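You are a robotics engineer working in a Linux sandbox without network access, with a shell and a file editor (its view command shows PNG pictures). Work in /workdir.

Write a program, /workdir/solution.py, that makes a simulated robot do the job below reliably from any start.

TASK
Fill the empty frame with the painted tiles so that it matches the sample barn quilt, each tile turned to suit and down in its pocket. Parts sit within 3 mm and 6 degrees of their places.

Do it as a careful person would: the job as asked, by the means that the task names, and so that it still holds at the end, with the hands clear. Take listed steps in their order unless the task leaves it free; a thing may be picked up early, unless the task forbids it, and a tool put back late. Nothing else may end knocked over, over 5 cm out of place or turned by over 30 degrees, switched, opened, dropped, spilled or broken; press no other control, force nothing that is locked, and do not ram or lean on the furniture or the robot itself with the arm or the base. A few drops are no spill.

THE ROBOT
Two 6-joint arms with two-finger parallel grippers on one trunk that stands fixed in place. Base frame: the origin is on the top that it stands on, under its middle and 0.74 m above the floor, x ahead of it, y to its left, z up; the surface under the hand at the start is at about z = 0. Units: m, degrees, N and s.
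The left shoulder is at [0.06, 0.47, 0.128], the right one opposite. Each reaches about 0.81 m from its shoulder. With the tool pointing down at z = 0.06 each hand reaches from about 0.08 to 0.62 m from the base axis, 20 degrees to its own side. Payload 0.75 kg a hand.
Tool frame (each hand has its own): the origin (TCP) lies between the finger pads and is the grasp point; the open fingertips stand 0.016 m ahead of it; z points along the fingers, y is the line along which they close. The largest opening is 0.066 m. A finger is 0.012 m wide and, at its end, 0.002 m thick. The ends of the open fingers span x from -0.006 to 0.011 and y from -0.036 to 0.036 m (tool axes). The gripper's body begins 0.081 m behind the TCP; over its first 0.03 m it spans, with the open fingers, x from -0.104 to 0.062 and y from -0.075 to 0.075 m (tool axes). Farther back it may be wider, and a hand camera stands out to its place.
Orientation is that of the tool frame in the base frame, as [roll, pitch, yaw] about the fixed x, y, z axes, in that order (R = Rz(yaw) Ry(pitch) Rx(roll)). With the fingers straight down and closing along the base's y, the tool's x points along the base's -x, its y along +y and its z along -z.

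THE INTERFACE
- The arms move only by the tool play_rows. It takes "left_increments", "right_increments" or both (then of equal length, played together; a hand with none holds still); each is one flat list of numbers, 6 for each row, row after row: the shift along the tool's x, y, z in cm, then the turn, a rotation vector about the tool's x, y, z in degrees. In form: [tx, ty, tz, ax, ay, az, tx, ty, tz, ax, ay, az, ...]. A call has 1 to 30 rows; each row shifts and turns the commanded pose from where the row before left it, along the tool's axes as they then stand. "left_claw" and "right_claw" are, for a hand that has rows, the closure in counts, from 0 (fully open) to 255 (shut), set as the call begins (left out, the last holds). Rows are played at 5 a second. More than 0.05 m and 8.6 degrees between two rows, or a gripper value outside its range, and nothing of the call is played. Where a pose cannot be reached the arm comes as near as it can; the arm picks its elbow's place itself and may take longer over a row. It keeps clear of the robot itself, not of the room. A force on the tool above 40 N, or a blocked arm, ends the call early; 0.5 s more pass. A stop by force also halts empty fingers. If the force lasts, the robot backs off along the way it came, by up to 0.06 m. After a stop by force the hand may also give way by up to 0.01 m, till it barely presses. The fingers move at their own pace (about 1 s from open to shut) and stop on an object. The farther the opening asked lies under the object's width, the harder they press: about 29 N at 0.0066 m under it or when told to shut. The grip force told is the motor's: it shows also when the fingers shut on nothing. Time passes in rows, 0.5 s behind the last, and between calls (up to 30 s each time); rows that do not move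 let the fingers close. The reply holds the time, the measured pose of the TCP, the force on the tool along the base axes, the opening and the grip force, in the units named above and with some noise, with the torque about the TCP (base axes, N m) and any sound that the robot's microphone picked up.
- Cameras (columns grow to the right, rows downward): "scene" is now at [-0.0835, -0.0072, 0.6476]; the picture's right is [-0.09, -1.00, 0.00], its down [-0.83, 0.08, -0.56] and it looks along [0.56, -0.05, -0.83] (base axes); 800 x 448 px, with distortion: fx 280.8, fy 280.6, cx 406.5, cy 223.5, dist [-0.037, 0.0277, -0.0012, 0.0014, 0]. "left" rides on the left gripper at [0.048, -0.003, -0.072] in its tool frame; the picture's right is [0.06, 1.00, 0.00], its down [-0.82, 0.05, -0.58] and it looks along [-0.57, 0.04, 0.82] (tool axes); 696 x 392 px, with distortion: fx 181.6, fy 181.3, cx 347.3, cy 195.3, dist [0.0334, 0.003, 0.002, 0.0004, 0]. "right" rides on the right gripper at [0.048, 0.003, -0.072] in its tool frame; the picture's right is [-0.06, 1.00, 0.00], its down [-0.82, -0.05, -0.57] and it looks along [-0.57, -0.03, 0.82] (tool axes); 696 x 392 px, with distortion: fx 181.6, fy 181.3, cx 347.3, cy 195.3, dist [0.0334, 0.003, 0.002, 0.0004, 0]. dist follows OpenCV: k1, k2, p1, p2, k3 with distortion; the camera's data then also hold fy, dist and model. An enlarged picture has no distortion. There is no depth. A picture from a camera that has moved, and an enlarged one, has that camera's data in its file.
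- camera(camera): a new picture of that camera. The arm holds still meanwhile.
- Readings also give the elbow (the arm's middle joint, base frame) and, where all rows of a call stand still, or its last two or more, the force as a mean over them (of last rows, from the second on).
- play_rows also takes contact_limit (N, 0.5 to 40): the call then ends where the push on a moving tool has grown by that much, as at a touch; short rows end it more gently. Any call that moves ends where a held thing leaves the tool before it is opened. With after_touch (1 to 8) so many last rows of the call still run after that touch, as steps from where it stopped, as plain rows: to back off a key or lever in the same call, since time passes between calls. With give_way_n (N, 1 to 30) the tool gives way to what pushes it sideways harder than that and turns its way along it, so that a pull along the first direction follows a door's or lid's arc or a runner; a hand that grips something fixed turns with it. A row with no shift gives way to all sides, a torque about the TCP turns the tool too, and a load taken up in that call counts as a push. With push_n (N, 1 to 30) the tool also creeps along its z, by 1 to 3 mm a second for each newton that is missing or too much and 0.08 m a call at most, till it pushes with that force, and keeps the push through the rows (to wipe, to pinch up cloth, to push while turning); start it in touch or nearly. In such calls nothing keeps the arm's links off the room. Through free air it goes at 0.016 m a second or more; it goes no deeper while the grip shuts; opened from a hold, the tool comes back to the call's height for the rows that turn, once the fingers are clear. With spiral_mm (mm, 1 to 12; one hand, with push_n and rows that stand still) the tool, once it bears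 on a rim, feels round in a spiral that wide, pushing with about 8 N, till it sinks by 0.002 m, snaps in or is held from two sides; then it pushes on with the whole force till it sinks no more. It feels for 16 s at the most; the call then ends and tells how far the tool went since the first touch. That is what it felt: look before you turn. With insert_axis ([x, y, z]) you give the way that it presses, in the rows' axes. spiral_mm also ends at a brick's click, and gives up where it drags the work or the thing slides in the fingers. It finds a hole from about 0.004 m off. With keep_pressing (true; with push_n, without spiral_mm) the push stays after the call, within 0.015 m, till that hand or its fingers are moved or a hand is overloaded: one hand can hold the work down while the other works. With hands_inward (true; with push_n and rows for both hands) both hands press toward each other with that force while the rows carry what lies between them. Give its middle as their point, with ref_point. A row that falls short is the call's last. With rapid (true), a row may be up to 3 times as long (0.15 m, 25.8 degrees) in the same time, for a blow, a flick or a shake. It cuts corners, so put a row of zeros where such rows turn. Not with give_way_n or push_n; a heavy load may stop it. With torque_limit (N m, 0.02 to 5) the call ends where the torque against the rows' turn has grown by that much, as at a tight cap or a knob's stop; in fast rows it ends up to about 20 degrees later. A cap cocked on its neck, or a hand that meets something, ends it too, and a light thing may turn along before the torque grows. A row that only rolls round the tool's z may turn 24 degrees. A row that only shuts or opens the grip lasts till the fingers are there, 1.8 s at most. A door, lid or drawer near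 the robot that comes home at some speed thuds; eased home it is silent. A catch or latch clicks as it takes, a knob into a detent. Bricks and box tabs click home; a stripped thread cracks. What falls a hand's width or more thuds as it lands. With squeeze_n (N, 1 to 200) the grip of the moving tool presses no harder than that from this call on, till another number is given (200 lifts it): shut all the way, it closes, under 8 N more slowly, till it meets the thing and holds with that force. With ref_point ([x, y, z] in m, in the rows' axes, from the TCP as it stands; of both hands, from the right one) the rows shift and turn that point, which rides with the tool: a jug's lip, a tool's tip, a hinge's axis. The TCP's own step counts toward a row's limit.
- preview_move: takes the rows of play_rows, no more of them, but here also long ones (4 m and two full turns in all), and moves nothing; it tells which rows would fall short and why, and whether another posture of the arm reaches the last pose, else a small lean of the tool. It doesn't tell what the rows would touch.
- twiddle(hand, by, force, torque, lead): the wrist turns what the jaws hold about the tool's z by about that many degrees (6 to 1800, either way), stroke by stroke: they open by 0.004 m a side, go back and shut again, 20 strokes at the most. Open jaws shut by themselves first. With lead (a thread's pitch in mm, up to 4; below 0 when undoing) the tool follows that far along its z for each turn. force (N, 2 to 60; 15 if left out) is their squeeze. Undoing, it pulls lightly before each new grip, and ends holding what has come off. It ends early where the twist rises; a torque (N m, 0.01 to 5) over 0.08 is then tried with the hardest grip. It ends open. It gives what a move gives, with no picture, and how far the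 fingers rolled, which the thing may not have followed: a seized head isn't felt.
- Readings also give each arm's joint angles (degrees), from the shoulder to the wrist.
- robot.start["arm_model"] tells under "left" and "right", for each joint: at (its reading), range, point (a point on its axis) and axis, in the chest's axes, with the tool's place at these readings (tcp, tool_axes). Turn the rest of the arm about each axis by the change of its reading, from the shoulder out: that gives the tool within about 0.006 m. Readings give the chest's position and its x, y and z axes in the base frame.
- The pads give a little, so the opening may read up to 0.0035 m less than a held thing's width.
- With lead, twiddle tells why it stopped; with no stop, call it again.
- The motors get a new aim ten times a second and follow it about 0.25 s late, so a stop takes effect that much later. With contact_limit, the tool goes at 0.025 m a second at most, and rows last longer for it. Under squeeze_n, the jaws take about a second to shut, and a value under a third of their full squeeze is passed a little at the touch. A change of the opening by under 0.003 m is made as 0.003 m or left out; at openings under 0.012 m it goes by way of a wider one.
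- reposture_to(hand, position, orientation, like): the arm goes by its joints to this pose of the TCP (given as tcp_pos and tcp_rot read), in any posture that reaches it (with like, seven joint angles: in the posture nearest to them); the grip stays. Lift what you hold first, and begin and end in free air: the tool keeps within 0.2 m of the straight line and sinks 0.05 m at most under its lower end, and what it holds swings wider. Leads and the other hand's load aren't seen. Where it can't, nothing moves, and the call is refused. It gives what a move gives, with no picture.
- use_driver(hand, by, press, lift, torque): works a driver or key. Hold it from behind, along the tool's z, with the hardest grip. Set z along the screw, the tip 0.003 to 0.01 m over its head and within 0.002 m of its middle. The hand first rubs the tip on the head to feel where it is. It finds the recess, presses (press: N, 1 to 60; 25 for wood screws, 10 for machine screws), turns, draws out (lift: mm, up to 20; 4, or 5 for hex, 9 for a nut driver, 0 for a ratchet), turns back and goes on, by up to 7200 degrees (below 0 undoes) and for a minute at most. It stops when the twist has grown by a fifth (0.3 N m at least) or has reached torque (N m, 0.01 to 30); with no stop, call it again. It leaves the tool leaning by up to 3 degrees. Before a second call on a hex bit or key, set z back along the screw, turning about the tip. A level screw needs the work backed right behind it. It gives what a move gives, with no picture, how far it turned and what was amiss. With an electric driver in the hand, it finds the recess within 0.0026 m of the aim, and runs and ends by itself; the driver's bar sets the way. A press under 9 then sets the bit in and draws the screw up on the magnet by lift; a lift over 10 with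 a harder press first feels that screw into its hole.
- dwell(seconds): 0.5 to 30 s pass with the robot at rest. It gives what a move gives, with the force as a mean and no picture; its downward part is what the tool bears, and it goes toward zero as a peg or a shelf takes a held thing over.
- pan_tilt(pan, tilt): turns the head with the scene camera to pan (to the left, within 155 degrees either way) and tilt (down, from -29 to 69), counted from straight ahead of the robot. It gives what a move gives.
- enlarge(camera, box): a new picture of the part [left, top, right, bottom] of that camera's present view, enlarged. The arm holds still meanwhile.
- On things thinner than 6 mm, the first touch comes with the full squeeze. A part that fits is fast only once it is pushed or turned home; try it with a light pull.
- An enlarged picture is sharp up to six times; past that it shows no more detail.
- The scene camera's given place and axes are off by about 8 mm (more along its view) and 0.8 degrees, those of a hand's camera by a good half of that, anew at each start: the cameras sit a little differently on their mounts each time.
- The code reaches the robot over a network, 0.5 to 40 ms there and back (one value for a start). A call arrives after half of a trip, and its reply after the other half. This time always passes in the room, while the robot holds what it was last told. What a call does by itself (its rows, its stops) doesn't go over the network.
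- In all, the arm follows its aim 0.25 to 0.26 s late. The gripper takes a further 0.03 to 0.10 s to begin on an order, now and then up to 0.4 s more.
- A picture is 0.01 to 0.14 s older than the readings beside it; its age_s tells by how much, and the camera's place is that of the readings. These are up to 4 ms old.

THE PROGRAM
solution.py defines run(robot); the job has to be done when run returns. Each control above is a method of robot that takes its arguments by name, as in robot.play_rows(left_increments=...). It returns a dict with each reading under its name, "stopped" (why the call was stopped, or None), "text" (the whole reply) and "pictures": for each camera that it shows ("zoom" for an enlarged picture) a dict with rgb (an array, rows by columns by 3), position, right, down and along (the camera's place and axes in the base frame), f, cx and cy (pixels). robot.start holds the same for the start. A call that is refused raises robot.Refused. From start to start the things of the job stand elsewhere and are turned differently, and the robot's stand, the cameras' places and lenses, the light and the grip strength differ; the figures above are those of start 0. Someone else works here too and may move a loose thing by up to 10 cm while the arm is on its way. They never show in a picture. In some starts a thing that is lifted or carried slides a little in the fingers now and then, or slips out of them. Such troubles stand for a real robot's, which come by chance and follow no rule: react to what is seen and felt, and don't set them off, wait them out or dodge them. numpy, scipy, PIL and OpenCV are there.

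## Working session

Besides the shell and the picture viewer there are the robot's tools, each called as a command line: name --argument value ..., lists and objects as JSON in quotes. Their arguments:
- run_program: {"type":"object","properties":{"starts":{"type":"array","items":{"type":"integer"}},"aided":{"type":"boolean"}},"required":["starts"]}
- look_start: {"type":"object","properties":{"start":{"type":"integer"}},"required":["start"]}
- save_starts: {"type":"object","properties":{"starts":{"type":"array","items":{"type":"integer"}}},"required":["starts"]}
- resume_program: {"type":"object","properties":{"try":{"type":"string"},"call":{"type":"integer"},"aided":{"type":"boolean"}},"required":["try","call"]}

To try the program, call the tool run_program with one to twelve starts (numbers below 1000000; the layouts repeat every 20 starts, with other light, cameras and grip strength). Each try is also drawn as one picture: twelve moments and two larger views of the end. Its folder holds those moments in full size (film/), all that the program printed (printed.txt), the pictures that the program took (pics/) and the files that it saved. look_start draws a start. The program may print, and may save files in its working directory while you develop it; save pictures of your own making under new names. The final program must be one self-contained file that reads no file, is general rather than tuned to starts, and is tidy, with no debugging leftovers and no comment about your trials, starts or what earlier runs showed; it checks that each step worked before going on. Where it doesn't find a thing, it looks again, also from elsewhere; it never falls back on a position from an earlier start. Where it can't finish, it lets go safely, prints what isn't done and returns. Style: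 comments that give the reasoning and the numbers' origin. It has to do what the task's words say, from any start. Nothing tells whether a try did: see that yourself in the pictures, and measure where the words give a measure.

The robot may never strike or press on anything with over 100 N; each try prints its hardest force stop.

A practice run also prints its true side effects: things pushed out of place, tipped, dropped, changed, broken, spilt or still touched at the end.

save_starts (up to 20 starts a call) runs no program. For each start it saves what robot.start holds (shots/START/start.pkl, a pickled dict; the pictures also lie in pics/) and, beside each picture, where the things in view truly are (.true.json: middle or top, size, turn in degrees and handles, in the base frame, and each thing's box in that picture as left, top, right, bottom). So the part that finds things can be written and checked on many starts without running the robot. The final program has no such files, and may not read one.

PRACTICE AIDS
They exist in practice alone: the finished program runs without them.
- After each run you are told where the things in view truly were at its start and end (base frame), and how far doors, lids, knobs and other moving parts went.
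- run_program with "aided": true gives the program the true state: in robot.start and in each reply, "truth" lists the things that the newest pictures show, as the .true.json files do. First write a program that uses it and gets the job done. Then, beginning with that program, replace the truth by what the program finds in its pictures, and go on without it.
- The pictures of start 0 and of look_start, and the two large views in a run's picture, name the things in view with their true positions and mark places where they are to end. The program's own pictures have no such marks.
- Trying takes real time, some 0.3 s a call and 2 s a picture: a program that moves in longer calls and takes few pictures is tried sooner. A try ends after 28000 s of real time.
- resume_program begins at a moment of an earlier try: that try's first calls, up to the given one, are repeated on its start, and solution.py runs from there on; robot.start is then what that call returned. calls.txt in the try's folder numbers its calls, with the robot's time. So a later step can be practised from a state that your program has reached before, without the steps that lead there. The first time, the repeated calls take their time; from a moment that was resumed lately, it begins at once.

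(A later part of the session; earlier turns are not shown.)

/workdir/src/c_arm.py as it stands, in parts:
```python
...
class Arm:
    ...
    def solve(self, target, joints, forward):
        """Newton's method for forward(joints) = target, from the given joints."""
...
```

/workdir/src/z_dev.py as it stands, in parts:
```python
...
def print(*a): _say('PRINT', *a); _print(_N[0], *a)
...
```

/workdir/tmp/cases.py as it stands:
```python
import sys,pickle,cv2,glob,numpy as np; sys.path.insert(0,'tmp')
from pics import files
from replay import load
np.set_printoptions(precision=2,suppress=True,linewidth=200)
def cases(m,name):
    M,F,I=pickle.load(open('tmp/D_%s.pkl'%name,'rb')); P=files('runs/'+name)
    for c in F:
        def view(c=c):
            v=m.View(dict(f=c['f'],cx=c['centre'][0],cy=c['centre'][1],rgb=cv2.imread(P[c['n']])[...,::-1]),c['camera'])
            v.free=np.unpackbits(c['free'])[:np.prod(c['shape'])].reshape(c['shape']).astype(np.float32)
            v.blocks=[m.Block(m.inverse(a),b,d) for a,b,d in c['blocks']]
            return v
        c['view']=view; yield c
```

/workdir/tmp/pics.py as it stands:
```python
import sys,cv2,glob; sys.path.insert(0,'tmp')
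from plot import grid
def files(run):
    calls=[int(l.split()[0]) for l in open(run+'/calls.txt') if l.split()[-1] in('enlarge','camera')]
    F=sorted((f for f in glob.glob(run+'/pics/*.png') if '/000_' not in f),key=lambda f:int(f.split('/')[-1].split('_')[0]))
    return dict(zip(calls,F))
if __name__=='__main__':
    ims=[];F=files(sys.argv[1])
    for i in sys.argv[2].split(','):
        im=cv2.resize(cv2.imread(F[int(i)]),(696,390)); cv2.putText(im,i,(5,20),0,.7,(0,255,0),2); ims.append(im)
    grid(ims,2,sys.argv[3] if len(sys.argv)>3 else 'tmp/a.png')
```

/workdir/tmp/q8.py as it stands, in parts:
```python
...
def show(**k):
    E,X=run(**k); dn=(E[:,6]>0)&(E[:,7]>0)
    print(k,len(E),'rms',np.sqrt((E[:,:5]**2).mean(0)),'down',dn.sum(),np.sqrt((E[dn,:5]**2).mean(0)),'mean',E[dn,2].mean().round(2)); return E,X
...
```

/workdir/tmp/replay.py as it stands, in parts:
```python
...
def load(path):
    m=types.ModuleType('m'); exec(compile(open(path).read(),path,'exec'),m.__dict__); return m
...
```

```bash
cd /workdir && cat tmp/replay.py tmp/q8.py tmp/v5.py; sed -n 1,140p runs/011_start0/trace.txt | cut -c1-200
```

```text
"""replay.py RUN [old]: feeds the recorded replies to the present (or that run's) program."""
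import sys,pickle,cv2,numpy as np,types; sys.path.insert(0,'tmp')
from pics import files
class End(BaseException): pass
class Replay:
    class Refused(Exception): pass
    def __init__(s,run,upto=10**9):
        s.start,s.log=pickle.load(open(run+'/log.pkl','rb')); s.F=files(run); s.n=0; s.upto=upto
    def __getattr__(s,name):
        def call(**kw):
            if s.n>=min(len(s.log),s.upto): raise End()
            n,k,r=s.log[s.n]; s.n+=1
            if n!=name or (name=='play_rows' and [a for a in k if 'incr' in a]!=[a for a in kw if 'incr' in a]): print('diverged at',s.n,n,name); raise End()
            r=dict(r); r['pictures']={a:dict(p,rgb=cv2.imread(s.F[s.n])[...,::-1].copy()) for a,p in r['pictures'].items()}
            return r
        return call
def load(path):
    m=types.ModuleType('m'); exec(compile(open(path).read(),path,'exec'),m.__dict__); return m
def replay(m,run,upto=10**9):
    try: m.run(Replay(run,upto))
    except End: pass
if __name__=='__main__':
    m=load(sys.argv[1]+'/solution.py' if 'old' in sys.argv else 'solution.py'); replay(m,sys.argv[1]); open('tmp/trace.txt','w').write('\n'.join(m._OUT))
from q4 import *
S=np.array([0.06,0.2,0.15,0.06,0.1,0.06,0.04,0.15,0.1,0.05,0.06,0.05])
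DATA=[data(n,s) for n in ('011_start0','011_start3','011_start10','011_start16') for s in('left','right')]
def run(dc=.5,df=.15,off=0,off0=.3,sw=.15,N=(0.05,0.12,0.1,0.07,0.07,0.1),rot=0,SAG=(0,2.5,1.3,0,0,0),FR=(.13,0,.42,.08,.2,.18),LF=(0,1.6,0,0,0,0),sz=1,learn=True):
    E=[];X=[]
    for R in DATA:
        x=np.zeros(18); P=np.diag(np.r_[S*sz,[off0 if off else 0]*3,[.05 if rot else 0]*3]**2); n=0
        for d in R:
            L=d['J'][2]; Ji=np.linalg.inv(d['J']); fine=d['k'].get('fine')
            P=P+np.diag(np.r_[(df if fine else dc)*S*np.repeat([1,.3],6),[off*(.5 if fine else 1)]*3,[rot*(.5 if fine else 1)]*3]**2)
            H=np.hstack([np.eye(6),np.diag(d['edge']),Ji[:,:3]*1e-3/D,Ji[:,3:]])
            r=(d['aims'][-1]-d['q1'])/D-np.array(SAG)*L-d['edge']*(np.array(FR)+np.array(LF)*abs(L))-H@x
            ok=d['ok']&(abs(d['q1']-d['q0'])>.08*D)
            if ok[[1,2]].all() and d['tips'][2,3]<.09:
                t=d['J']@(r*ok*D); E.append(np.r_[t[:3]*1000,r[1:3],d['q1'][2]/D,d['edge'][1:3],bool(fine)])
            Rn=np.diag(np.where(ok,N,100)**2)+sw**2*Ji[:,3:]@Ji[:,3:].T
            K=P@H.T@np.linalg.inv(H@P@H.T+Rn)
            if learn: x=x+K@(r*ok); P=P-K@H@P
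        X.append(x)
    return np.array(E),np.array(X)
def show(**k):
    E,X=run(**k); dn=(E[:,6]>0)&(E[:,7]>0)
    print(k,len(E),'rms',np.sqrt((E[:,:5]**2).mean(0)),'down',dn.sum(),np.sqrt((E[dn,:5]**2).mean(0)),'mean',E[dn,2].mean().round(2)); return E,X
if __name__=='__main__':
    show(learn=False); show()
    for dc,df,off in((.5,.15,.2),(.2,.1,.2),(.1,.05,.2),(.1,.05,.35),(0,0,.2),(0,0,.35),(0,0,.5)): show(dc=dc,df=df,off=off)
    show(dc=.1,df=.05,off=.3,rot=.02); show(dc=.1,df=.05,off=.3,sw=.25); E,X=show(dc=.05,df=.02,off=.3,rot=.02,sz=.6); print(X); print(X.mean(0))
"""Scene survey offline on recorded runs (pictures 4..6 and the two side views)."""
import sys,json,glob,time; sys.path.insert(0,'tmp')
from replay import *
m=load('solution.py')
class R:
    def __init__(s,run):
        s.start,s.log=pickle.load(open(run+'/log.pkl','rb')); s.F=files(run); s.q=[i for i,l in enumerate(s.log) if l[1].get('camera')=='scene']
    def pan_tilt(s,**k): pass
    def camera(s,**k):
        i=s.q.pop(0); r=dict(s.log[i][2]); r['pictures']={a:dict(p,rgb=cv2.imread(s.F[i+1])[...,::-1].copy()) for a,p in r['pictures'].items()}; return r
    enlarge=camera
for run in sys.argv[1:]:
    j=m.Job(R(run)); t=time.time(); j.find_frame_and_sample(); j.arms=[]
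    sh=[]; f=m.fit_tile
    def g(*a): r=f(*a); sh.append(round(r.share,2)); return r
    m.fit_tile=g; j.survey(); m.fit_tile=f; print(m._OUT[-1]); print(sorted(sh),round(time.time()-t))
7   move l [300. 300. 160.] err [-1.1  0.9  1.7  0.2 -0.2 -0.1] el 112 F [-4.1, 3.3, -2.4] gap 66.1  
8 fingers True [ 40.84  -3.12 -80.68]
9   move l [280. -21. 150.] err [-1.5  0.7 -0.5 -0.2  0.1  0. ] el 40 F [-6.0, 13.6, -4.9] gap 66.1  
10   frame l 0.85 324 [27.1  2.6 -1.6  1.  -2.6 -0.8]
11   move l [300.  -1. 100.] err [ 0.8  0.   1.  -0.  -0.   0.2] el 73 F [6.3, -10.3, -0.2] gap 66.1  
12   frame l 0.88 324 [-2.9 -2.7  0.4 -0.  -0.  -0. ]
13   move l [341. -15.  80.] err [-1.   0.2  0.1  0.   0.1  0.1] el 38 F [-7.3, 13.6, -3.3] gap 66.1  
14   frame l 0.9 234 [ 0.2 -1.5 -0.3  0.1 -0.6 -0.1]
16   move l [250. -51.  70.] err [-0.7  0.7  0.   0.2 -0.1  0.1] el 61 F [0.9, -2.0, -2.4] gap 66.1  
17   frame l 0.92 198 [-0.   0.8 -0.5  0.  -0.   0.1]
19   move l [270. 420. 240.] err [-0.6  0.1 -0.9 -0.1 -0.1 -0.1] el 109 F [0.3, -0.7, -3.6] gap 66.1  
19 cal [-13.9  -1.    0.2  -0.1   0.2   0.7] [ 0.18 -0.29  2.82  0.74] [ 3.   0.1 -0.2  0.  -0.2 -0.6] [ 0.38  0.16 -1.54] band [0. 0. 0. 0. 0. 0. 0. 0. 0. 0. 0. 0.]
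20   move r [ 300. -300.  160.] err [ 0.1 -1.2  0.7 -0.  -0.  -0.1] el 112 F [-3.6, -2.8, -2.6] gap 66.1  
21 fingers True [ 44.22  -2.33 -93.26]
22   move r [ 280. -141.  150.] err [-0.4 -2.   0.2 -0.2 -0.   0.2] el 92 F [-4.5, -5.5, -1.6] gap 66.1  
23   frame r 0.76 299 [24.  -8.4 -5.3 -3.2  0.2  1.2]
24   move r [ 300. -161.  100.] err [ 1.3 -0.7  1.  -0.1 -0.2 -0.2] el 105 F [1.1, 1.0, 3.3] gap 66.1  
25   frame r 0.88 318 [-2.4  5.7  1.5  0.3 -0.1 -0. ]
26   move r [ 350. -131.   80.] err [-0.2 -0.8  0.5 -0.1 -0.2 -0.1] el 83 F [-4.0, -3.3, -0.3] gap 66.1  
27   frame r 0.84 234 [ 1.5  1.7  2.3  0.1 -0.4 -0. ]
29   move r [ 250. -111.   70.] err [ 1.1 -0.9 -0.3  0.1 -0.3 -0.1] el 101 F [3.2, 4.7, -1.5] gap 66.1  
30   frame r 0.91 217 [-0.3 -0.5 -0.6 -0.1  0.1  0. ]
31   move r [ 270. -420.  240.] err [-1.8 -0.8  0.6 -0.  -0.1  0.2] el 106 F [0.8, 1.2, -2.5] gap 66.1  
31 cal [-23.3  -6.7  -1.5   0.1   0.1  -0.2] [-0.98 -0.44  1.45 -1.78] [ 2.9  0.1  0.1 -0.4 -0.1  0.7] [-1.68 -0.96 -0.39] band [0. 0. 0. 0. 0. 0. 0. 0. 0. 0. 0. 0.]
33 survey 0 16 p265,238,26/1 p205,104,23/1 t354,227,23/1 b489,90,25/1 p510,280,24/14 t398,67,24/1 b281,122,22/2 r437,330,21/19 t349,-345,25/1 p479,-77,26/1 b507,-331,24/20 r466,-432,25/1 r163,-231,22/
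33 PICK left red [437. 330.  21.] tilt 19 0 0 t 70.9
34   move l [437. 328.  70.] err [-1.   0.6  0.2  0.2 -0.2  0.1] el 103 F [-6.9, 0.6, -1.1] gap 56.0  
35     tile 0.95 63 [-0.5  0.1  3.7 -0.4 -0.2 -6.3] z 24.8
36   move l [435. 332.  33.] err [-1.3  1.4 -0.4  0.2  0.1 -0.1] el 106 F [1.3, -0.6, 3.5] gap 56.0  
37     tile 0.95 63 [-0.  -0.1 -0.3 -0.  -0.1  0. ] z 24.5
38   move l [436. 327.  19.] err [ 0.5 -0.6  0.4  0.1 -0.3  0.1] el 107 F [0.8, -1.4, 2.8] gap 56.0 fine 
39   claw 0 38.9 28.8 [436.  325.6  19.7]
39 INSERT (0, 0) yaw 0
40   move l [366. -16.  58.] err [-1.  -2.8 -2.  -0.   0.3 -0.1] el 29 F [10.8, -16.6, 1.2] gap 38.9  
41     tile 1.0 56 [ 0.  -0.   0.4  1.1 -0.1  0.1] z 61.4
41   held [ 0.3 -0.  -5.8] change [ 0.  -0.  -0.4 -1.1 -0.1 -0.1] feet [28.1 26.7 28.9 30.2]
41   frame l 0.99 91 [ 0.1 -0.  -0.4  0.  -0.1 -0. ]
42   move l [366. -16.  50.] err [-1.  -0.9  2.8  1.1  0.5  0.1] el 30 F [5.1, -6.6, -1.2] gap 38.9 fine 
43   move l [366. -16.  43.] err [-1.  -0.6 -0.5  1.3  0.8  0.3] el 32 F [10.2, -15.2, 0.4] gap 38.9 fine 
44   move l [366. -16.  42.] err [-0.5 -0.1  3.1  1.3  0.8  0.3] el 31 F [-2.6, 3.4, -3.6] gap 38.9 fine 
45   move l [367. -14.  28.] err [-0.3 -0.8  7.4  1.1  0.9 -0.1] el 33 F [3.0, -4.1, -1.0] gap 38.9 fine T
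46     tile 0.98 55 [-0.  -0.   0.1  0.2 -0.   0. ] z 40.9
46   held [ 0.3 -0.1 -5.8] change [ 0.  -0.  -0.1 -0.2 -0.  -0.1] feet [7.2 5.9 8.6 9.9]
47   move l [367. -15.  57.] err [-0.1  0.2 -2.7  0.3  0.1 -0.2] el 28 F [-7.8, 13.2, -2.1] gap 38.9  T
48     tile 0.96 54 [ 0.   0.  -0.  -0.1 -0.1  0.1] z 60.1
48   held [ 0.3 -0.  -5.8] change [-0.   0.   0.   0.1 -0.1 -0.1] feet [26.4 25.3 27.9 29.1]
48   frame l 0.99 90 [-0.1  0.5 -0.1  0.  -0.1  0.1]
49   move l [365. -15.  50.] err [-0.8  1.6 -3.5  2.1  1.4  0.2] el 29 F [-7.0, 11.4, -1.1] gap 38.9 fine 
50   move l [365. -15.  46.] err [ 0.1 -0.9  2.6 -0.1  0.1 -0.3] el 35 F [11.2, -15.4, 0.0] gap 38.9 fine 
51   move l [365. -15.  43.] err [-0.3 -0.5  2.2  0.1  0.1 -0.1] el 36 F [11.0, -15.9, -0.1] gap 38.9 fine 
52   move l [367. -14.  28.] err [ 0.9 -0.6  4.3 -0.2 -0.2  0.1] el 39 F [8.3, -12.4, -0.4] gap 38.9 fine T
53     tile 0.98 44 [ 0.  -0.   0.   0.1 -0.1 -0. ] z 37.7
53   held [ 0.3 -0.1 -5.8] change [-0.  -0.   0.  -0.1 -0.1  0. ] feet [4.9 2.8 4.6 6.8]
54   move l [368. -14.  57.] err [ 0.1  0.2 -1.5  0.4  0.2 -0.1] el 33 F [-8.4, 13.0, -1.7] gap 38.9  T
55     tile 0.96 54 [-0.   0.  -0.  -0.1  0.1  0. ] z 61.4
55   held [ 0.3 -0.1 -5.8] change [ 0.   0.   0.   0.1  0.1 -0. ] feet [28.4 26.5 28.5 30.4]
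55   frame l 0.98 96 [ 0.7  0.6 -0.1  0.  -0.1  0. ]
56   move l [366. -15.  50.] err [ 1.  -0.2  3.  -0.1  0.2 -0.2] el 34 F [1.2, 0.0, 2.6] gap 38.9 fine 
57   move l [366. -15.  43.] err [ 1.4 -0.2  4.2  0.1  0.3 -0. ] el 34 F [-2.2, 3.2, 2.2] gap 38.9 fine 
58   move l [366. -15.  46.] err [ 0.4  1.2  1.7  0.5  0.6 -0.2] el 34 F [5.8, -7.7, 2.5] gap 38.9 fine 
59   move l [366. -15.  48.] err [-0.   1.8  0.5  0.6  0.7 -0.2] el 34 F [-6.9, 9.6, -2.1] gap 38.9 fine 
60   move l [368. -14.  28.] err [-0.1 -0.3  4.2  0.5  0.4 -0.1] el 37 F [0.2, 0.1, 0.9] gap 38.9 fine T
61     tile 0.98 44 [-0.  -0.   0.   0.1 -0.4  0.1] z 37.6
61   held [ 0.3 -0.1 -5.8] change [ 0.  -0.  -0.  -0.1 -0.4 -0.1] feet [4.4 2.7 4.8 6.5]
62   claw 43 42.9 0.1 [368.1 -14.3  31.3]
63   move l [368. -14.  59.] err [ 0.9  0.7 -1.8 -0.1  0.1 -0.1] el 32 F [-9.1, 12.4, -1.4] gap 42.9  T
64     tile 0.98 52 [ 0.1  0.1  0.  -0.2 -0.4  0.5] z 33.2
64 PICK right blue [ 313. -222.   23.] tilt 1 0 0 t 132.2
65   move l [270. 420. 240.] err [-1.5 -1.   2.2 -0.1 -0.5 -0.2] el 109 F [1.9, -0.1, -2.0] gap 42.9  
66   move r [ 313. -222.   70.] err [-0.9 -0.4  0.1 -0.  -0.1 -0.1] el 107 F [-4.2, -4.4, -0.1] gap 56.0  
67     tile 0.95 63 [-0.1 -1.1  4.6  1.3  1.3  1. ] z 27.2
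68   move r [ 310. -220.   36.] err [-0.6 -0.5 -0.   0.1 -0.1 -0.1] el 110 F [-0.2, 0.8, 2.5] gap 56.0  
69     tile 0.91 60 [ 0.1  0.1  0.3 -0.1 -0.4 -0.1] z 27.5
70   move r [ 310. -220.   22.] err [ 0.3 -0.1 -0.5  0.2 -0.2 -0. ] el 111 F [-0.8, -0.3, 1.2] gap 56.0 fine 
71   claw 0 38.9 28.5 [ 309.9 -220.6   20.7]
71 INSERT (0, 1) yaw 90
72   move r [365. -58.  57.] err [-0.6  1.   1.4  0.1 -0.1  0.2] el 60 F [1.2, 0.5, 3.2] gap 38.9  
73     tile 1.0 54 [ 0.2  1.4  1.2 -0.4  0.4  0.1] z 65.6
73   held [-1.6 -0.2 -7.1] change [-1.5 -0.2 -1.1 -0.4  0.4 -0. ] feet [32.5 34.7 32.8 30.6]
73   frame r 0.86 108 [ 0.2  0.7 -1.1 -0.  -0.   0.2]
74   move r [365. -59.  49.] err [-0.7 -0.7 -0.8 -0.3  0.2  0.2] el 62 F [1.5, 2.8, 1.8] gap 38.9 fine 
75   move r [365. -59.  41.] err [-1.  -0.9 -1.9  0.1 -0.   0.1] el 64 F [3.1, 2.9, 2.0] gap 38.9 fine 
76   move r [365. -59.  39.] err [ 0.3 -1.  -2.1  0.3 -0.3 -0.1] el 65 F [2.5, 3.7, 1.3] gap 38.9 fine 
77   move r [365. -59.  36.] err [ 0.2 -0.4 -0.1  0.5 -0.3  0.2] el 65 F [3.3, 2.5, 2.5] gap 38.9 fine 
78   move r [367. -60.  26.] err [-0.5  1.   0.9  0.1 -0.1 -0. ] el 65 F [2.6, 3.7, 9.7] gap 38.9 fine T
79     tile 0.95 39 [-0.  -0.1  0.3 -0.4 -0.2 -0. ] z 34.6
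79   held [-1.5 -0.1 -7.4] change [ 0.1  0.  -0.3  0.2  0.4  0. ] feet [ 1.8  3.6  1.5 -0.3]
80   claw 43 42.9 0.1 [365.6 -58.2  27.2]
81   move r [366. -58.  55.] err [-0.1  0.1 -0.5  0.1  0.   0.4] el 62 F [0.1, 0.1, -4.7] gap 42.9  T
82     tile 1.0 52 [ 0.5  0.8 -0.3  0.4  0.1  0.4] z 32.4
82 PICK right teal [ 197. -314.   26.] tilt 1 1 0 t 164.8
83   move r [ 197. -315.   70.] err [ 1.  -0.4  1.2  0.1  0.   0.1] el 136 F [3.9, 3.7, -0.7] gap 56.0  
84     tile 0.97 64 [-0.9 -0.4  0.8 -0.2  0.3 -4.1] z 27.0
85   move r [ 197. -314.   36.] err [ 0.8  1.5  0.8  0.2 -0.   0.2] el 140 F [1.0, 1.2, 3.0] gap 56.0  
86     tile 1.0 66 [0.6 0.1 0.1 0.5 0.2 0.1] z 27.1
87   move r [ 198. -314.   22.] err [ 0.5  0.6 -0.6  0.  -0.2  0.2] el 142 F [1.5, 1.0, 3.1] gap 56.0 fine 
88   claw 0 38.9 28.5 [ 198.7 -313.9   20.7]
88 INSERT (0, 2) yaw -90
90   move r [ 365. -102.   57.] err [ 1.4 -1.   0.9 -0.1  0.   0.1] el 74 F [0.8, 1.1, 3.3] gap 38.9  
91     tile 1.0 56 [-0.  -0.4  0.2  0.1 -0.2 -0.2] z 64.1
91   held [ 0.4 -0.  -6.4] change [-0.4 -0.  -0.2 -0.2  0.1  0.2] feet [33.3 31.1 29.  31.2]
91   frame r 0.9 130 [ 0.6 -0.4 -0.3  0.  -0.1 -0. ]
92   move r [ 366. -102.   50.] err [ 1.1 -0.   2.3  0.3 -0.4 -0.1] el 75 F [1.3, 1.1, 2.3] gap 38.9 fine 
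93   move r [ 366. -102.   42.] err [-0.6 -0.6 -1.6 -0.1  0.2  0.3] el 75 F [-0.5, -1.4, 2.2] gap 38.9 fine 
94   move r [ 367. -104.   27.] err [-0.6 -0.4  1.3  0.1 -0.1 -0.1] el 77 F [-1.0, 0.1, 6.8] gap 38.9 fine T
95     tile 0.98 42 [-0.  -0.   0.1 -0.   0.1 -0. ] z 34.9
95   held [ 0.4 -0.  -6.5] change [-0.  -0.  -0.1  0.1 -0.   0. ] feet [ 4.1  1.9 -0.2  2. ]
96   claw 43 42.9 0.1 [ 367.  -103.5   27.7]
97   move r [ 367. -104.   56.] err [-1.  -1.6 -0.2 -0.1  0.3 -0.2] el 75 F [0.6, 0.3, -4.1] gap 42.9  T
98     tile 1.0 53 [ 0.3  0.2  0.  -0.5  0.4  0.2] z 32.7
98 PICK right red [ 466. -432.   25.] tilt 1 0 0 t 193.0
100   move r [ 466. -432.   70.] err [ 0.   0.7  0.1  0.2  0.  -0.3] el 92 F [-7.4, -1.0, -0.4] gap 56.0  
101     tile 0.27 22 [-1.9 -0.1 -4.2 -8.6 -3.7  4.6] z 20.5
101     tile 0.92 61 [-0.  -1.   1.9  1.4 -0.3  4. ] z 26.6
102   move r [ 463. -430.   36.] err [ 0.7  0.2 -1.   0.1 -0.   0.1] el 96 F [1.6, 0.5, 2.4] gap 56.0  
103     tile 0.88 58 [ 0.4 -0.1 -0.3 -0.6 -0.2 -0.2] z 26.4
104   move r [ 463. -430.   21.] err [ 0.4  0.   1.4  0.2 -0.  -0.2] el 97 F [1.3, -0.5, 2.5] gap 56.0 fine 
105   move r [ 463. -430.   20.] err [ 0.4  0.1  0.1  0.2 -0.  -0.2] el 97 F [0.3, -0.3, 2.7] gap 56.0 fine T
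106   claw 0 38.9 29.1 [ 462.5 -430.3   19.6]
106 INSERT (0, 3) yaw -90
108   move r [ 365. -146.   57.] err [-0.8 -1.1  0.5 -0.1 -0.1 -0.1] el 85 F [0.5, 0.5, 2.8] gap 38.9  
109     tile 0.98 53 [-0.  -1.   1.   0.4 -0.1  0.3] z 64.7
109   held [-0.5 -0.1 -6.9] change [-0.9 -0.1 -1.1 -0.   0.4 -0.3] feet [31.7 29.6 31.9 34. ]
109   frame r 0.88 103 [ 0.6 -0.5  0.1 -0.1 -0.2 -0. ]
110   move r [ 365. -146.   49.] err [-0.8 -0.3 -0.3 -0.   0.1 -0.3] el 85 F [0.2, 0.0, 2.4] gap 38.9 fine 
111   move r [ 365. -146.   42.] err [-0.4 -0.3 -0.3  0.2 -0.1 -0.1] el 85 F [0.7, -0.3, 2.7] gap 38.9 fine 
112   move r [ 367. -147.   27.] err [-1.4  1.2  2.4  0.5 -0.4 -0.1] el 87 F [1.3, 1.3, 11.9] gap 38.9 fine T
113     tile 1.0 44 [-0.1 -0.8  0.6  7.8 -0.8 -1. ] z 37.0
113   held [-1.2 -0.2 -7.6] change [-0.7 -0.1 -0.6 -0.8  7.8  0.6] feet [ 1.  -0.2  7.6  8.9]
114   move r [ 367. -145.   58.] err [-1.4 -0.1 -0.9 -0.2  0.3  0.2] el 84 F [0.4, 0.5, -4.8] gap 38.9  T
115     tile 0.96 52 [ 0.1 -0.  -0.2 -0.1 -0.   0.1] z 64.6
115   held [-1.3 -0.1 -7.4] change [-0.   0.1  0.2 -0.  -0.1 -0.1] feet [28.9 27.4 35.1 36.6]
115   frame r 0.89 104 [-0.  -0.3 -0.1  0.  -0.2 -0.2]
116   move r [ 365. -146.   49.] err [-0.3 -0.4 -0.5  0.2  0.1 -0.3] el 78 F [-4.7, -5.7, -0.2] gap 38.9 fine 
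117   move r [ 365. -146.   41.] err [-0.1 -0.2 -0.1  0.  -0.1 -0.1] el 79 F [1.1, 0.1, 2.3] gap 38.9 fine 
118   move r [ 367. -147.   26.] err [-0.4  1.4  2.8  0.4 -0.5  0.1] el 80 F [1.1, 1.7, 13.0] gap 38.9 fine T
119     tile 1.0 41 [-0.  -0.8  0.8  7.7 -0.2 -0.8] z 37.1
119   held [-2.1 -0.2 -8.1] change [-0.8 -0.1 -0.7 -0.2  7.7  0.4] feet [ 1.4 -0.2  7.5  9.2]
120   move r [ 367. -146.   57.] err [-0.6  0.2 -1.5 -0.4  0.3 -0.1] el 77 F [1.0, 1.5, -5.4] gap 38.9  T
121     tile 0.98 52 [-0.1 -0.3 -0.1  1.3 -0.2  0.1] z 63.9
```

```bash
cd /workdir && python tmp/q3.py 011_start0 011_start10 011_start16 011_start3 | cut -c1-190 | awk '{$1=$1};1' | sed 's/\[ /[/g' | head -130
```

```text
start0 46 (0, 0) l el 33 lean 5 close y | start gap [2.9 1.8] z 15.8 | gap [0.8 0.9] far [0.3 0.1] z [6. 8.7 7.3 10. ] yaw -0.0 FAIL
start3 375 (1, 0) r el 34 lean 14 close y | start gap [2.4 2.1] z 12.4 | gap [4.3 0.8] far [-2.8 0.5] z [2.5 7.9 4.7 10. ] yaw 0.0 FAIL
start0 61 (0, 0) l el 37 lean 5 close y | start gap [2.2 0.2] z 18.9 | gap [0.7 0.8] far [0.5 0.3] z [2.7 4.8 4.4 6.5] yaw 0.1
start16 292 (3, 0) r el 37 lean 13 close y | start gap [3.7 2.9] z 7.9 | gap [4.8 0.4] far [-2.6 0.7] z [0.2 8.8 1.8 10.5] yaw -0.1 FAIL
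start0 53 (0, 0) l el 39 lean 5 close y | start gap [2.4 2.7] z 15.7 | gap [-0.6 1.1] far [1.7 -0. ] z [2.7 4.6 4.8 6.7] yaw 0.1 FAIL
start0 375 (1, 0) r el 39 lean 7 close y | start gap [2.7 3.3] z 29.1 | gap [-0.1 -2.8] far [1.1 3.9] z [11.5 11.2 13.2 13. ] yaw 0.0 FAIL
start0 587 (3, 2) l el 41 lean 7 close x | start gap [2.3 2.8] z 13.9 | gap [1.1 1.1] far [-0.1 0.1] z [0.4 2.4 2.6 4.6] yaw -0.1
start16 139 (1, 1) l el 43 lean 4 close x | start gap [1.3 3.4] z 6.4 | gap [0.9 0.1] far [0.1 1.2] z [0.5 2.7 3. 5.2] yaw -0.2
start10 267 (3, 0) r el 44 lean 7 close x | start gap [2.5 2.7] z 14.7 | gap [1.5 -1. ] far [-0.3 2.1] z [1.6 3.5 4.2 6.1] yaw -0.1
start16 65 (0, 1) r el 44 lean 4 close x | start gap [1.4 2. ] z 14.8 | gap [1.1 -0.1] far [0.1 1.1] z [0.2 2.2 1.4 3.4] yaw -0.1
start0 381 (1, 0) r el 45 lean 4 close y | start gap [2. 2.4] z 15.0 | gap [3. 0.1] far [-1.8 1. ] z [5.2 7.5 7.1 9.4] yaw -0.1 FAIL
start16 242 (2, 2) l el 45 lean 13 close y | start gap [2.4 2.9] z 18.9 | gap [0.7 0.4] far [0.3 0.7] z [0.9 2.6 3. 4.7] yaw -0.1
start0 570 (3, 1) l el 45 lean 5 close y | start gap [1.5 4. ] z 9.3 | gap [1.1 -0.4] far [-0.2 1.5] z [0.8 0.8 2.1 2.2] yaw -0.1
start10 92 (0, 2) r el 45 lean 4 close x | start gap [0.7 0.9] z 5.3 | gap [1.8 -0.3] far [-0.6 1.4] z [0.3 2.4 2.3 4.4] yaw -0.1
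start0 398 (1, 1) l el 46 lean 7 close x | start gap [2.3 2.9] z 11.9 | gap [0.9 -0.3] far [-0.2 1.5] z [0.7 2.2 0.4 1.9] yaw -0.4
start16 282 (3, 0) r el 47 lean 5 close y | start gap [2.8 1.7] z 11.9 | gap [3.8 -0.3] far [-2. 1.5] z [0.3 8.1 1.5 9.3] yaw 0.1 FAIL
start16 396 (3, 2) l el 49 lean 3 close x | start gap [1.7 2.6] z 17.0 | gap [1.5 0.6] far [-0.6 0.7] z [0. 2.3 1.8 4.1] yaw -0.3
start16 131 (1, 1) l el 49 lean 3 close x | start gap [2.2 3.1] z 14.8 | gap [3.5 0.5] far [-1.8 -0.1] z [5.2 8.5 5. 8.3] yaw 0.9 FAIL
start3 366 (1, 0) r el 50 lean 5 close y | start gap [1.7 2.2] z 13.1 | gap [4.3 0.6] far [-2.2 0.6] z [-0.5 8.3 1. 9.8] yaw 0.1 FAIL
start0 365 (1, 0) r el 53 lean 4 close y | start gap [3.1 3.2] z 13.7 | gap [5. 0.5] far [-3. 0.8] z [-0.3 8.3 1.5 10.1] yaw 0.2 FAIL
start3 45 (0, 0) r el 54 lean 6 close x | start gap [2.5 2.4] z 13.0 | gap [-0.2 0.1] far [1.3 1. ] z [-0.5 1.5 1.1 3.1] yaw -0.0
start16 275 (3, 0) r el 54 lean 4 close y | start gap [2.8 2.2] z 14.5 | gap [4.8 -0.1] far [-2.8 1.3] z [-0. 8.1 1.5 9.6] yaw -0.0 FAIL
start16 224 (2, 1) l el 54 lean 6 close y | start gap [1.5 1.9] z 11.1 | gap [0.4 0. ] far [0.6 1.1] z [0.9 1.2 3.1 3.4] yaw -0.0
start10 167 (1, 2) l el 56 lean 5 close y | start gap [2.5 1.8] z 15.7 | gap [0.4 0.5] far [0.7 0.6] z [0.4 1.5 2.9 4.1] yaw -0.0
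start0 492 (2, 1) l el 57 lean 8 close x | start gap [2.8 3.1] z 10.3 | gap [1.3 0.7] far [-0.3 0.6] z [-0.3 1.9 2.4 4.6] yaw -0.2
start16 218 (2, 1) l el 58 lean 4 close y | start gap [1.3 2.7] z 18.7 | gap [2.8 0.1] far [-1.7 0.9] z [6.8 8.8 7.3 9.3] yaw -0.0 FAIL
start3 328 (1, 0) l el 58 lean 5 close y | start gap [-0.3 3.6] z 17.3 | gap [13.3 2. ] far [-7.8 -0.1] z [-0.8 17.9 0.9 19.6] yaw 0.8 FAIL
start16 45 (0, 0) l el 58 lean 4 close y | start gap [2.1 2.3] z 13.2 | gap [1.1 0.7] far [0.3 0.2] z [0.4 2.4 2.9 4.9] yaw 0.3
start3 358 (1, 0) r el 59 lean 4 close y | start gap [1.4 2.2] z 15.2 | gap [4.9 1.2] far [-2.8 0. ] z [-0.2 8.1 1.7 9.9] yaw -0.0 FAIL
start10 284 (3, 1) r el 62 lean 4 close y | start gap [2.3 1.6] z 15.5 | gap [0.6 -0.4] far [0.5 1.4] z [0.7 0.8 2.4 2.5] yaw 0.0
start10 111 (0, 3) r el 64 lean 4 close x | start gap [2.3 0.6] z 10.3 | gap [2.7 1.2] far [-2. 0.3] z [4.8 7.9 4.7 7.8] yaw 0.6 FAIL
start16 80 (0, 2) r el 64 lean 4 close x | start gap [1.2 2.2] z 12.8 | gap [0.7 0.7] far [0.5 0.3] z [1.3 3.3 3.2 5.2] yaw -0.1
start3 63 (0, 1) r el 64 lean 4 close x | start gap [1.4 2.4] z 13.4 | gap [0.8 0.6] far [0.5 0.1] z [-0.2 1.5 0.7 2.3] yaw -0.4
start0 79 (0, 1) r el 65 lean 4 close x | start gap [1.7 1.9] z 8.4 | gap [0.6 0.3] far [0.6 0.8] z [-0.1 1.7 1.9 3.7] yaw -0.1
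start10 72 (0, 1) l el 65 lean 6 close x | start gap [1.7 2.2] z 13.4 | gap [0.3 0.7] far [1. 0.3] z [-0.6 1.4 1.7 3.6] yaw -0.2
start0 551 (3, 0) r el 66 lean 7 close y | start gap [2.5 2.4] z 10.4 | gap [0.7 0.9] far [0.3 0.2] z [-0.1 1.7 1.8 3.5] yaw 0.0
start16 380 (3, 1) l el 68 lean 4 close y | start gap [2.7 2.2] z 12.1 | gap [1. 0.7] far [-0.1 0.5] z [0.2 0.7 1.8 2.2] yaw -0.2
start10 234 (2, 2) r el 69 lean 4 close x | start gap [1.8 1.9] z 11.7 | gap [0.4 -0.1] far [0.5 1.4] z [-0.6 1.3 0. 2. ] yaw -0.3
start10 150 (1, 1) l el 69 lean 4 close x | start gap [1.8 1.9] z 15.5 | gap [0.7 -0.1] far [0.2 1.3] z [0.3 1.7 0.4 1.7] yaw -0.2
start0 339 (0, 3) r el 69 lean 14 close x | start gap [3.3 1.4] z 15.3 | gap [-0.1 0.9] far [1.6 -0.2] z [5.1 7.3 6.3 8.5] yaw -0.5 FAIL
start10 304 (3, 2) l el 69 lean 4 close x | start gap [2.7 2.8] z 14.5 | gap [2.1 -1. ] far [-1. 2.1] z [-0.3 1.8 1.5 3.6] yaw 0.0
start10 117 (0, 3) r el 70 lean 7 close x | start gap [1.9 1.9] z 14.2 | gap [0.9 0.7] far [0.1 0.5] z [-0.4 1.6 1.7 3.7] yaw 0.2
start10 54 (0, 0) l el 70 lean 6 close y | start gap [1.5 2.2] z 13.9 | gap [0.6 0.1] far [0.7 0.8] z [0.6 2.4 2.7 4.5] yaw 0.3
start0 125 (0, 3) r el 70 lean 14 close x | start gap [2.5 1.8] z 12.7 | gap [0.8 3.1] far [0.6 -2. ] z [3.8 5.9 7.9 9.9] yaw -0.3 FAIL
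start0 475 (2, 0) l el 72 lean 6 close y | start gap [2. 1.2] z 11.5 | gap [0.2 0.5] far [1. 0.5] z [0.8 3.2 3.1 5.5] yaw -0.1
start16 112 (1, 0) l el 73 lean 3 close y | start gap [2.3 1.8] z 13.4 | gap [0.8 0.1] far [0.1 1.1] z [-0.4 1.4 1.2 3.1] yaw 0.2
start10 48 (0, 0) l el 73 lean 4 close y | start gap [2.2 3. ] z 14.3 | gap [0.2 3.4] far [0.5 -2. ] z [5.1 4.7 8.1 7.6] yaw -0.5 FAIL
start0 545 (3, 0) r el 73 lean 3 close y | start gap [2.3 1.6] z 13.4 | gap [4.2 -0.3] far [-2.4 1.5] z [-0.1 8. 0.7 8.8] yaw 0.2 FAIL
start0 468 (2, 0) l el 75 lean 13 close y | start gap [2.7 2.5] z 15.4 | gap [3.4 1.1] far [-1.8 0.4] z [-0.2 7.5 1.3 9. ] yaw 0.5 FAIL
start0 95 (0, 2) r el 76 lean 4 close x | start gap [2.7 1.6] z 11.9 | gap [0.4 0.7] far [0.8 0.4] z [-0.1 2. 2. 4.2] yaw -0.1
start10 186 (1, 3) r el 76 lean 4 close x | start gap [2.8 0.7] z 12.3 | gap [0.1 0.5] far [0.7 0.7] z [0.1 1.6 0.5 2.1] yaw -0.3
start16 95 (0, 3) r el 76 lean 3 close x | start gap [2.1 2.4] z 14.7 | gap [0.6 1.1] far [0.6 -0.1] z [-0.3 1.8 1.7 3.9] yaw -0.2
start3 107 (0, 3) r el 77 lean 9 close x | start gap [2.7 1.7] z 12.3 | gap [0.4 3.6] far [0.9 -2.2] z [1.2 2.8 7.5 9.1] yaw -0.3 FAIL
start10 218 (2, 1) l el 77 lean 4 close y | start gap [2.6 1.5] z 14.0 | gap [1.1 0.4] far [-0.1 0.7] z [0.5 0.9 2. 2.4] yaw -0.1
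start3 78 (0, 2) r el 79 lean 3 close x | start gap [2.5 2.6] z 12.8 | gap [0.6 1.2] far [0.5 -0.2] z [-0.2 1.6 1. 2.8] yaw -0.1
start3 237 (0, 3) r el 79 lean 7 close x | start gap [2.6 2.1] z 10.6 | gap [0.3 2.4] far [0.8 -1.2] z [3.8 5.5 7.2 8.9] yaw -0.1 FAIL
start0 119 (0, 3) r el 79 lean 5 close x | start gap [2.2 1.9] z 13.4 | gap [0.5 4. ] far [1.2 -2.6] z [-0.3 1.4 7.4 9.1] yaw -0.6 FAIL
start0 331 (0, 3) r el 79 lean 5 close x | start gap [2.9 1.5] z 10.4 | gap [0.4 4.6] far [1.2 -3. ] z [-0.1 1.5 7.9 9.4] yaw -0.6 FAIL
start3 100 (0, 3) r el 83 lean 3 close x | start gap [2.3 2.3] z 14.7 | gap [0.5 3.7] far [0.6 -1.9] z [0.5 2.1 7.2 8.9] yaw 0.1 FAIL
start3 307 (0, 3) r el 83 lean 3 close x | start gap [3.7 0.8] z 10.5 | gap [0.6 0.6] far [0.6 0.4] z [0.2 2.1 2.3 4.2] yaw -0.1
start16 192 (2, 0) l el 84 lean 4 close y | start gap [2.5 2.1] z 13.4 | gap [-0.1 0.6] far [1.2 0.5] z [0.3 2. 2.3 4. ] yaw 0.0
start0 511 (2, 2) r el 85 lean 17 close y | start gap [1.6 2.3] z 13.3 | gap [0.2 -0.6] far [1. 1.4] z [0.2 0.3 1.7 1.8] yaw 0.2
start0 238 (0, 3) r el 86 lean 4 close x | start gap [2.9 2.8] z 13.8 | gap [0.8 0.4] far [0.3 0.6] z [-0.5 1.4 -0.6 1.3] yaw 0.0
start10 250 (2, 3) r el 86 lean 4 close y | start gap [2.9 1.7] z 14.0 | gap [0. 0.3] far [1. 0.8] z [-0. 2.1 2. 4.1] yaw -0.1
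start3 229 (0, 3) r el 86 lean 2 close x | start gap [2.4 2.3] z 13.0 | gap [0.6 4.2] far [0.8 -2.6] z [-0.7 0.6 7.1 8.5] yaw -0.4 FAIL
start0 113 (0, 3) r el 86 lean 4 close x | start gap [2.5 1.8] z 13.2 | gap [1. 4.] far [0.7 -2.7] z [-0.6 0.8 7.3 8.7] yaw -0.9 FAIL
start0 323 (0, 3) r el 86 lean 4 close x | start gap [2.3 1.5] z 14.7 | gap [0.9 4.2] far [0.8 -2.8] z [-0.7 0.9 7. 8.6] yaw -0.7 FAIL
start10 133 (1, 0) l el 87 lean 4 close y | start gap [1.8 2.2] z 13.6 | gap [0.3 0.6] far [0.6 0.8] z [-0.2 1.8 2. 4. ] yaw 0.3
start3 223 (0, 3) r el 87 lean 4 close x | start gap [2.6 1.9] z 10.3 | gap [0.2 3.4] far [1. -2.2] z [3.4 5.2 7.1 8.9] yaw -0.1 FAIL
start3 299 (0, 3) r el 88 lean 3 close x | start gap [2.9 1.9] z 13.3 | gap [-0.5 4.7] far [1.5 -3. ] z [1.5 3. 7. 8.5] yaw 0.3 FAIL
start3 94 (0, 3) r el 88 lean 3 close x | start gap [2.3 2.5] z 13.0 | gap [0.6 1.2] far [0.7 0.1] z [-0.5 1.1 5.2 6.8] yaw -0.3 FAIL
start16 175 (1, 3) r el 89 lean 4 close y | start gap [1.6 1.7] z 13.7 | gap [-0.7 -0.1] far [1.6 1.3] z [0. 0.8 2.3 3. ] yaw -0.2
start10 322 (3, 3) r el 91 lean 5 close y | start gap [1.6 2.2] z 13.6 | gap [0.4 0.1] far [0.7 0.9] z [-0.1 1. 1.8 2.8] yaw 0.1
start0 432 (1, 2) r el 95 lean 13 close y | start gap [2.2 2.5] z 13.6 | gap [-0.3 -0.1] far [1.3 1.2] z [0.1 0.4 2.2 2.4] yaw -0.0
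start16 260 (2, 3) r el 96 lean 4 close x | start gap [1.7 1.4] z 13.0 | gap [-0.4 0.8] far [1.3 0.4] z [-1.3 1.3 -0.1 2.5] yaw -0.2
start10 202 (2, 0) l el 96 lean 4 close y | start gap [3. 2.] z 13.4 | gap [0.7 0.1] far [0.3 1. ] z [0.1 1.3 2. 3.2] yaw 0.0
start0 448 (1, 3) r el 97 lean 3 close y | start gap [2.1 2.8] z 10.6 | gap [0.8 0.9] far [0.2 0.3] z [0. 1.7 1.9 3.6] yaw -0.2
start16 159 (1, 2) r el 98 lean 23 close x | start gap [2.1 2.2] z 14.2 | gap [0.3 1.1] far [0.6 0.1] z [-0.4 1.7 0.3 2.4] yaw -0.2
start16 415 (3, 3) r el 102 lean 3 close y | start gap [1.1 1.7] z 13.5 | gap [0.8 0.2] far [0.2 1. ] z [-0. 1.2 2. 3.2] yaw -0.2
start0 528 (2, 3) r el 107 lean 4 close y | start gap [1.6 2.3] z 13.8 | gap [0.2 0.2] far [0.9 0.9] z [0.2 1.9 2.5 4.2] yaw -0.1
start0 604 (3, 3) r el 112 lean 4 close y | start gap [1.8 2.3] z 13.1 | gap [0.1 -0.4] far [0.9 1.4] z [0.5 0.4 2.6 2.5] yaw 0.0
```

```bash
cd /workdir && cat tmp/q4.py | head -30; python tmp/q8.py 2>&1 | tail -32
```

```text
import pickle,glob,numpy as np,sys; sys.path.insert(0,'tmp')
np.set_printoptions(precision=2,suppress=True,linewidth=220)
D=np.pi/180
def skew(p): return np.array([[0,-p[2],p[1]],[p[2],0,-p[0]],[-p[1],p[0],0]])
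def data(name,side):
    M,F,I=pickle.load(open('tmp/D_%s.pkl'%name,'rb'))
    out=[]; hist=[]
    for d in M:
        if d['side']!=side or not d['known']: continue
        hist+=list(d['aims'])
        if d['k'] is None or d['k'].get('touching'): continue
        A=np.array(hist[-80:]); ch=np.diff(A,axis=0); edge=np.zeros(6); ok=np.zeros(6,bool)
        for j in range(6):
            # simulated play operator, from both extremes
            res=[]
            for half in (d['band1'][1][j]*1.4+0.05*D,):
                q=A[0,j]
                for a in A[:,j]: q=np.clip(q,a-half,a+half)
                e=(A[-1,j]-q)/half
            edge[j]=np.sign(e); ok[j]=abs(e)>.98 and edge[j]*(d['q1'][j]-d['q0'][j])>-100
        out.append(dict(d,edge=edge,ok=ok))
    return out
def design(R,useG):
    rows=[];y=[];idx=[]
    for k,d in enumerate(R):
        Ji=np.linalg.inv(d['J']); p=d['tips'][:3,3]-(.3,0,.05)
        G=Ji@np.block([[np.eye(3)*1e-3,-skew(p)*D],[np.zeros((3,3)),np.eye(3)*D]])/D
        lead=(d['aims'][-1]-d['q1'])/D; L=d['J'][2]
        for j in range(6):
            if d['ok'][j]:
{'learn': False} 416 rms [1.03 1.29 1.81 0.42 0.61] down 279 [0.96 1.16 1.82 0.38 0.51] mean 0.06
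{} 416 rms [1.06 1.03 1.32 0.27 0.48] down 279 [0.83 0.81 1.3  0.24 0.37] mean 0.22
{'dc': 0.5, 'df': 0.15, 'off': 0.2} 416 rms [0.91 0.94 1.21 0.22 0.37] down 279 [0.76 0.73 1.23 0.19 0.3 ] mean 0.19
{'dc': 0.2, 'df': 0.1, 'off': 0.2} 416 rms [0.87 0.9  1.17 0.22 0.37] down 279 [0.72 0.7  1.22 0.19 0.3 ] mean 0.18
{'dc': 0.1, 'df': 0.05, 'off': 0.2} 416 rms [0.86 0.89 1.17 0.22 0.37] down 279 [0.71 0.69 1.24 0.19 0.3 ] mean 0.17
{'dc': 0.1, 'df': 0.05, 'off': 0.35} 416 rms [0.87 0.94 1.16 0.22 0.38] down 279 [0.72 0.71 1.23 0.19 0.3 ] mean 0.16
{'dc': 0, 'df': 0, 'off': 0.2} 416 rms [0.85 0.9  1.2  0.22 0.36] down 279 [0.7  0.69 1.29 0.2  0.3 ] mean 0.22
{'dc': 0, 'df': 0, 'off': 0.35} 416 rms [0.87 0.95 1.19 0.22 0.38] down 279 [0.72 0.72 1.27 0.2  0.3 ] mean 0.2
{'dc': 0, 'df': 0, 'off': 0.5} 416 rms [0.89 0.98 1.18 0.23 0.39] down 279 [0.74 0.75 1.26 0.2  0.3 ] mean 0.19
{'dc': 0.1, 'df': 0.05, 'off': 0.3, 'rot': 0.02} 416 rms [0.86 0.91 1.16 0.22 0.37] down 279 [0.71 0.7  1.23 0.19 0.3 ] mean 0.17
{'dc': 0.1, 'df': 0.05, 'off': 0.3, 'sw': 0.25} 416 rms [0.87 0.91 1.16 0.22 0.37] down 279 [0.73 0.7  1.23 0.2  0.3 ] mean 0.17
{'dc': 0.05, 'df': 0.02, 'off': 0.3, 'rot': 0.02, 'sz': 0.6} 416 rms [0.85 0.92 1.16 0.22 0.37] down 279 [0.71 0.7  1.23 0.2  0.3 ] mean 0.17
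[[ 0.06  0.06 -0.09 -0.01  0.01 -0.   -0.02 -0.    0.    0.05 -0.03 -0.02  0.1   0.12  0.29 -0.09  0.14  0.05]
 [ 0.03  0.03 -0.11 -0.    0.05 -0.01 -0.01 -0.03 -0.02  0.06 -0.06 -0.05  1.63 -1.59  1.11 -0.1  -0.03  0.09]
 [-0.04 -0.    0.03 -0.01  0.01  0.01 -0.   -0.02 -0.04  0.06 -0.   -0.01 -1.36 -0.39 -0.65 -0.05 -0.02  0.09]
 [-0.01  0.2   0.04 -0.02  0.06 -0.   -0.06  0.03  0.03 -0.02  0.01 -0.08  0.34  0.71  0.31 -0.03 -0.27  0.14]
 [ 0.16  0.19 -0.02  0.03 -0.04  0.02 -0.05 -0.03 -0.06  0.04 -0.04 -0.03  0.9   2.71  0.9   0.07  0.08  0.05]
 [ 0.03  0.14 -0.04 -0.02 -0.03  0.   -0.03 -0.11 -0.04  0.04 -0.03 -0.05  1.21  0.02 -0.7   0.15  0.07 -0.1 ]
 [ 0.11  0.04  0.04 -0.02 -0.01  0.02 -0.03  0.05 -0.02  0.04  0.04 -0.01  0.07  1.13  2.36 -0.1  -0.12 -0.12]
 [ 0.    0.12  0.09  0.06 -0.02  0.02 -0.04 -0.04 -0.03  0.01  0.03 -0.03  1.65  0.96  1.84  0.04  0.11  0.01]]
[ 0.04  0.1  -0.01  0.    0.    0.01 -0.03 -0.02 -0.02  0.04 -0.01 -0.03  0.57  0.46  0.68 -0.01 -0.01  0.03]
```

```bash
cd /workdir && cat > tmp/q11.py <<'E'
from q4 import *
import q8
from scipy.spatial.transform import Rotation as Ro
def drift(name,side,dt,dr):
    st,log=pickle.load(open('runs/%s/log.pkl'%name,'rb')); out={}; A=B=None
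    for n,(c,k,r) in enumerate(log):
        if c=='reposture_to' and k['hand']==side:
            A=np.eye(4); A[:3,3]=k['position']; A[:3,:3]=Ro.from_euler('xyz',k['orientation'],degrees=True).as_matrix(); B=A.copy()
        if c=='play_rows' and side+'_increments' in k:
            for row in np.reshape(k[side+'_increments'],(-1,6)):
                for X,q in((A,row),(B,np.r_[row[:3].round(dt),row[3:].round(dr)])):
                    T=np.eye(4); T[:3,3]=q[:3]/100; T[:3,:3]=Ro.from_rotvec(q[3:]*D).as_matrix(); X[:]=X@T
        if A is not None: out[n]=np.r_[B[:3,3]-A[:3,3],Ro.from_matrix(B[:3,:3]@A[:3,:3].T).as_rotvec()]
    return out
names=[(n,s) for n in ('011_start0','011_start3','011_start10','011_start16') for s in('left','right')]
import copy
base=copy.deepcopy(q8.DATA)
q8.show(dc=.1,df=.05,off=.05)
for dt,dr in((2,9),(2,2),(2,1),(9,1),(1,9),(9,2)):
    q8.DATA=copy.deepcopy(base); mx=0
    for (n,s),R in zip(names,q8.DATA):
        o=drift(n,s,dt,dr)
        for d in R:
            d['aims']=d['aims']+np.linalg.solve(d['J'],o[d['n']]); mx=max(mx,np.abs(o[d['n']][:3]).max())
    print(dt,dr,round(mx*1000,1),end=' '); q8.show(dc=.1,df=.05,off=.05)
E
python tmp/q11.py; python - <<'E'
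import pickle
st,log=pickle.load(open('/workdir/runs/011_start0/log.pkl','rb'))
print(log[44][2]['text'])
E
```

```text
{'dc': 0.1, 'df': 0.05, 'off': 0.05} 416 rms [0.86 0.85 1.19 0.23 0.37] down 279 [0.72 0.68 1.27 0.21 0.31] mean 0.19
2 9 3.8 {'dc': 0.1, 'df': 0.05, 'off': 0.05} 416 rms [0.81 0.83 1.1  0.23 0.39] down 279 [0.68 0.66 1.16 0.19 0.28] mean 0.22
2 2 4.2 {'dc': 0.1, 'df': 0.05, 'off': 0.05} 416 rms [0.79 0.78 1.05 0.21 0.37] down 279 [0.68 0.62 1.1  0.17 0.27] mean 0.2
2 1 25.8 {'dc': 0.1, 'df': 0.05, 'off': 0.05} 416 rms [2.58 2.3  3.71 0.58 0.92] down 279 [2.5  2.23 3.62 0.57 0.87] mean 0.59
9 1 25.8 {'dc': 0.1, 'df': 0.05, 'off': 0.05} 416 rms [2.62 2.26 3.7  0.6  0.95] down 279 [2.52 2.21 3.63 0.59 0.89] mean 0.56
1 9 62.7 {'dc': 0.1, 'df': 0.05, 'off': 0.05} 416 rms [3.85 3.77 5.42 1.2  2.01] down 279 [3.6  3.64 5.25 1.01 1.68] mean 0.01
9 2 1.8 {'dc': 0.1, 'df': 0.05, 'off': 0.05} 416 rms [0.83 0.82 1.15 0.22 0.36] down 279 [0.7  0.67 1.2  0.19 0.3 ] mean 0.17
time_s: 104.1
left_tcp_pos: [0.3885, -0.0123, 0.0476]
left_tcp_rot: [-178.5, -1.4, 178.6]
left_contact_force: [3.0, -4.1, -1.0]
left_torque: [0.11, 0.1, -0.03]
left_finger_gap: 0.0389
left_finger_force: 28.7
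left_joint angles: [55.0, 56.1, 0.0, 33.7, 2.1, 89.9, 53.6]
left_elbow: [0.222, 0.2391, 0.246]
right_tcp_pos: [0.2907, -0.4195, 0.2591]
right_tcp_rot: [-177.6, -1.5, -179.2]
right_contact_force: [1.3, 0.3, -0.1]
right_torque: [-0.03, 0.01, -0.02]
right_finger_gap: 0.0661
right_finger_force: 0.1
right_joint angles: [14.0, -21.7, 0.0, 106.1, -2.0, 97.7, 12.9]
right_elbow: [0.0059, -0.483, 0.4288]
left joints allow a turn about the tool's z of: [220.0, -120.0]
chest position: [-0.0001, 0.0, 0.1281]
chest axes: [[1.0, 0.0, 0.0], [0.0, 1.0, 0.0], [0.0, 0.0, 1.0]]
head pan, tilt: [-0.1, 54.0]
```

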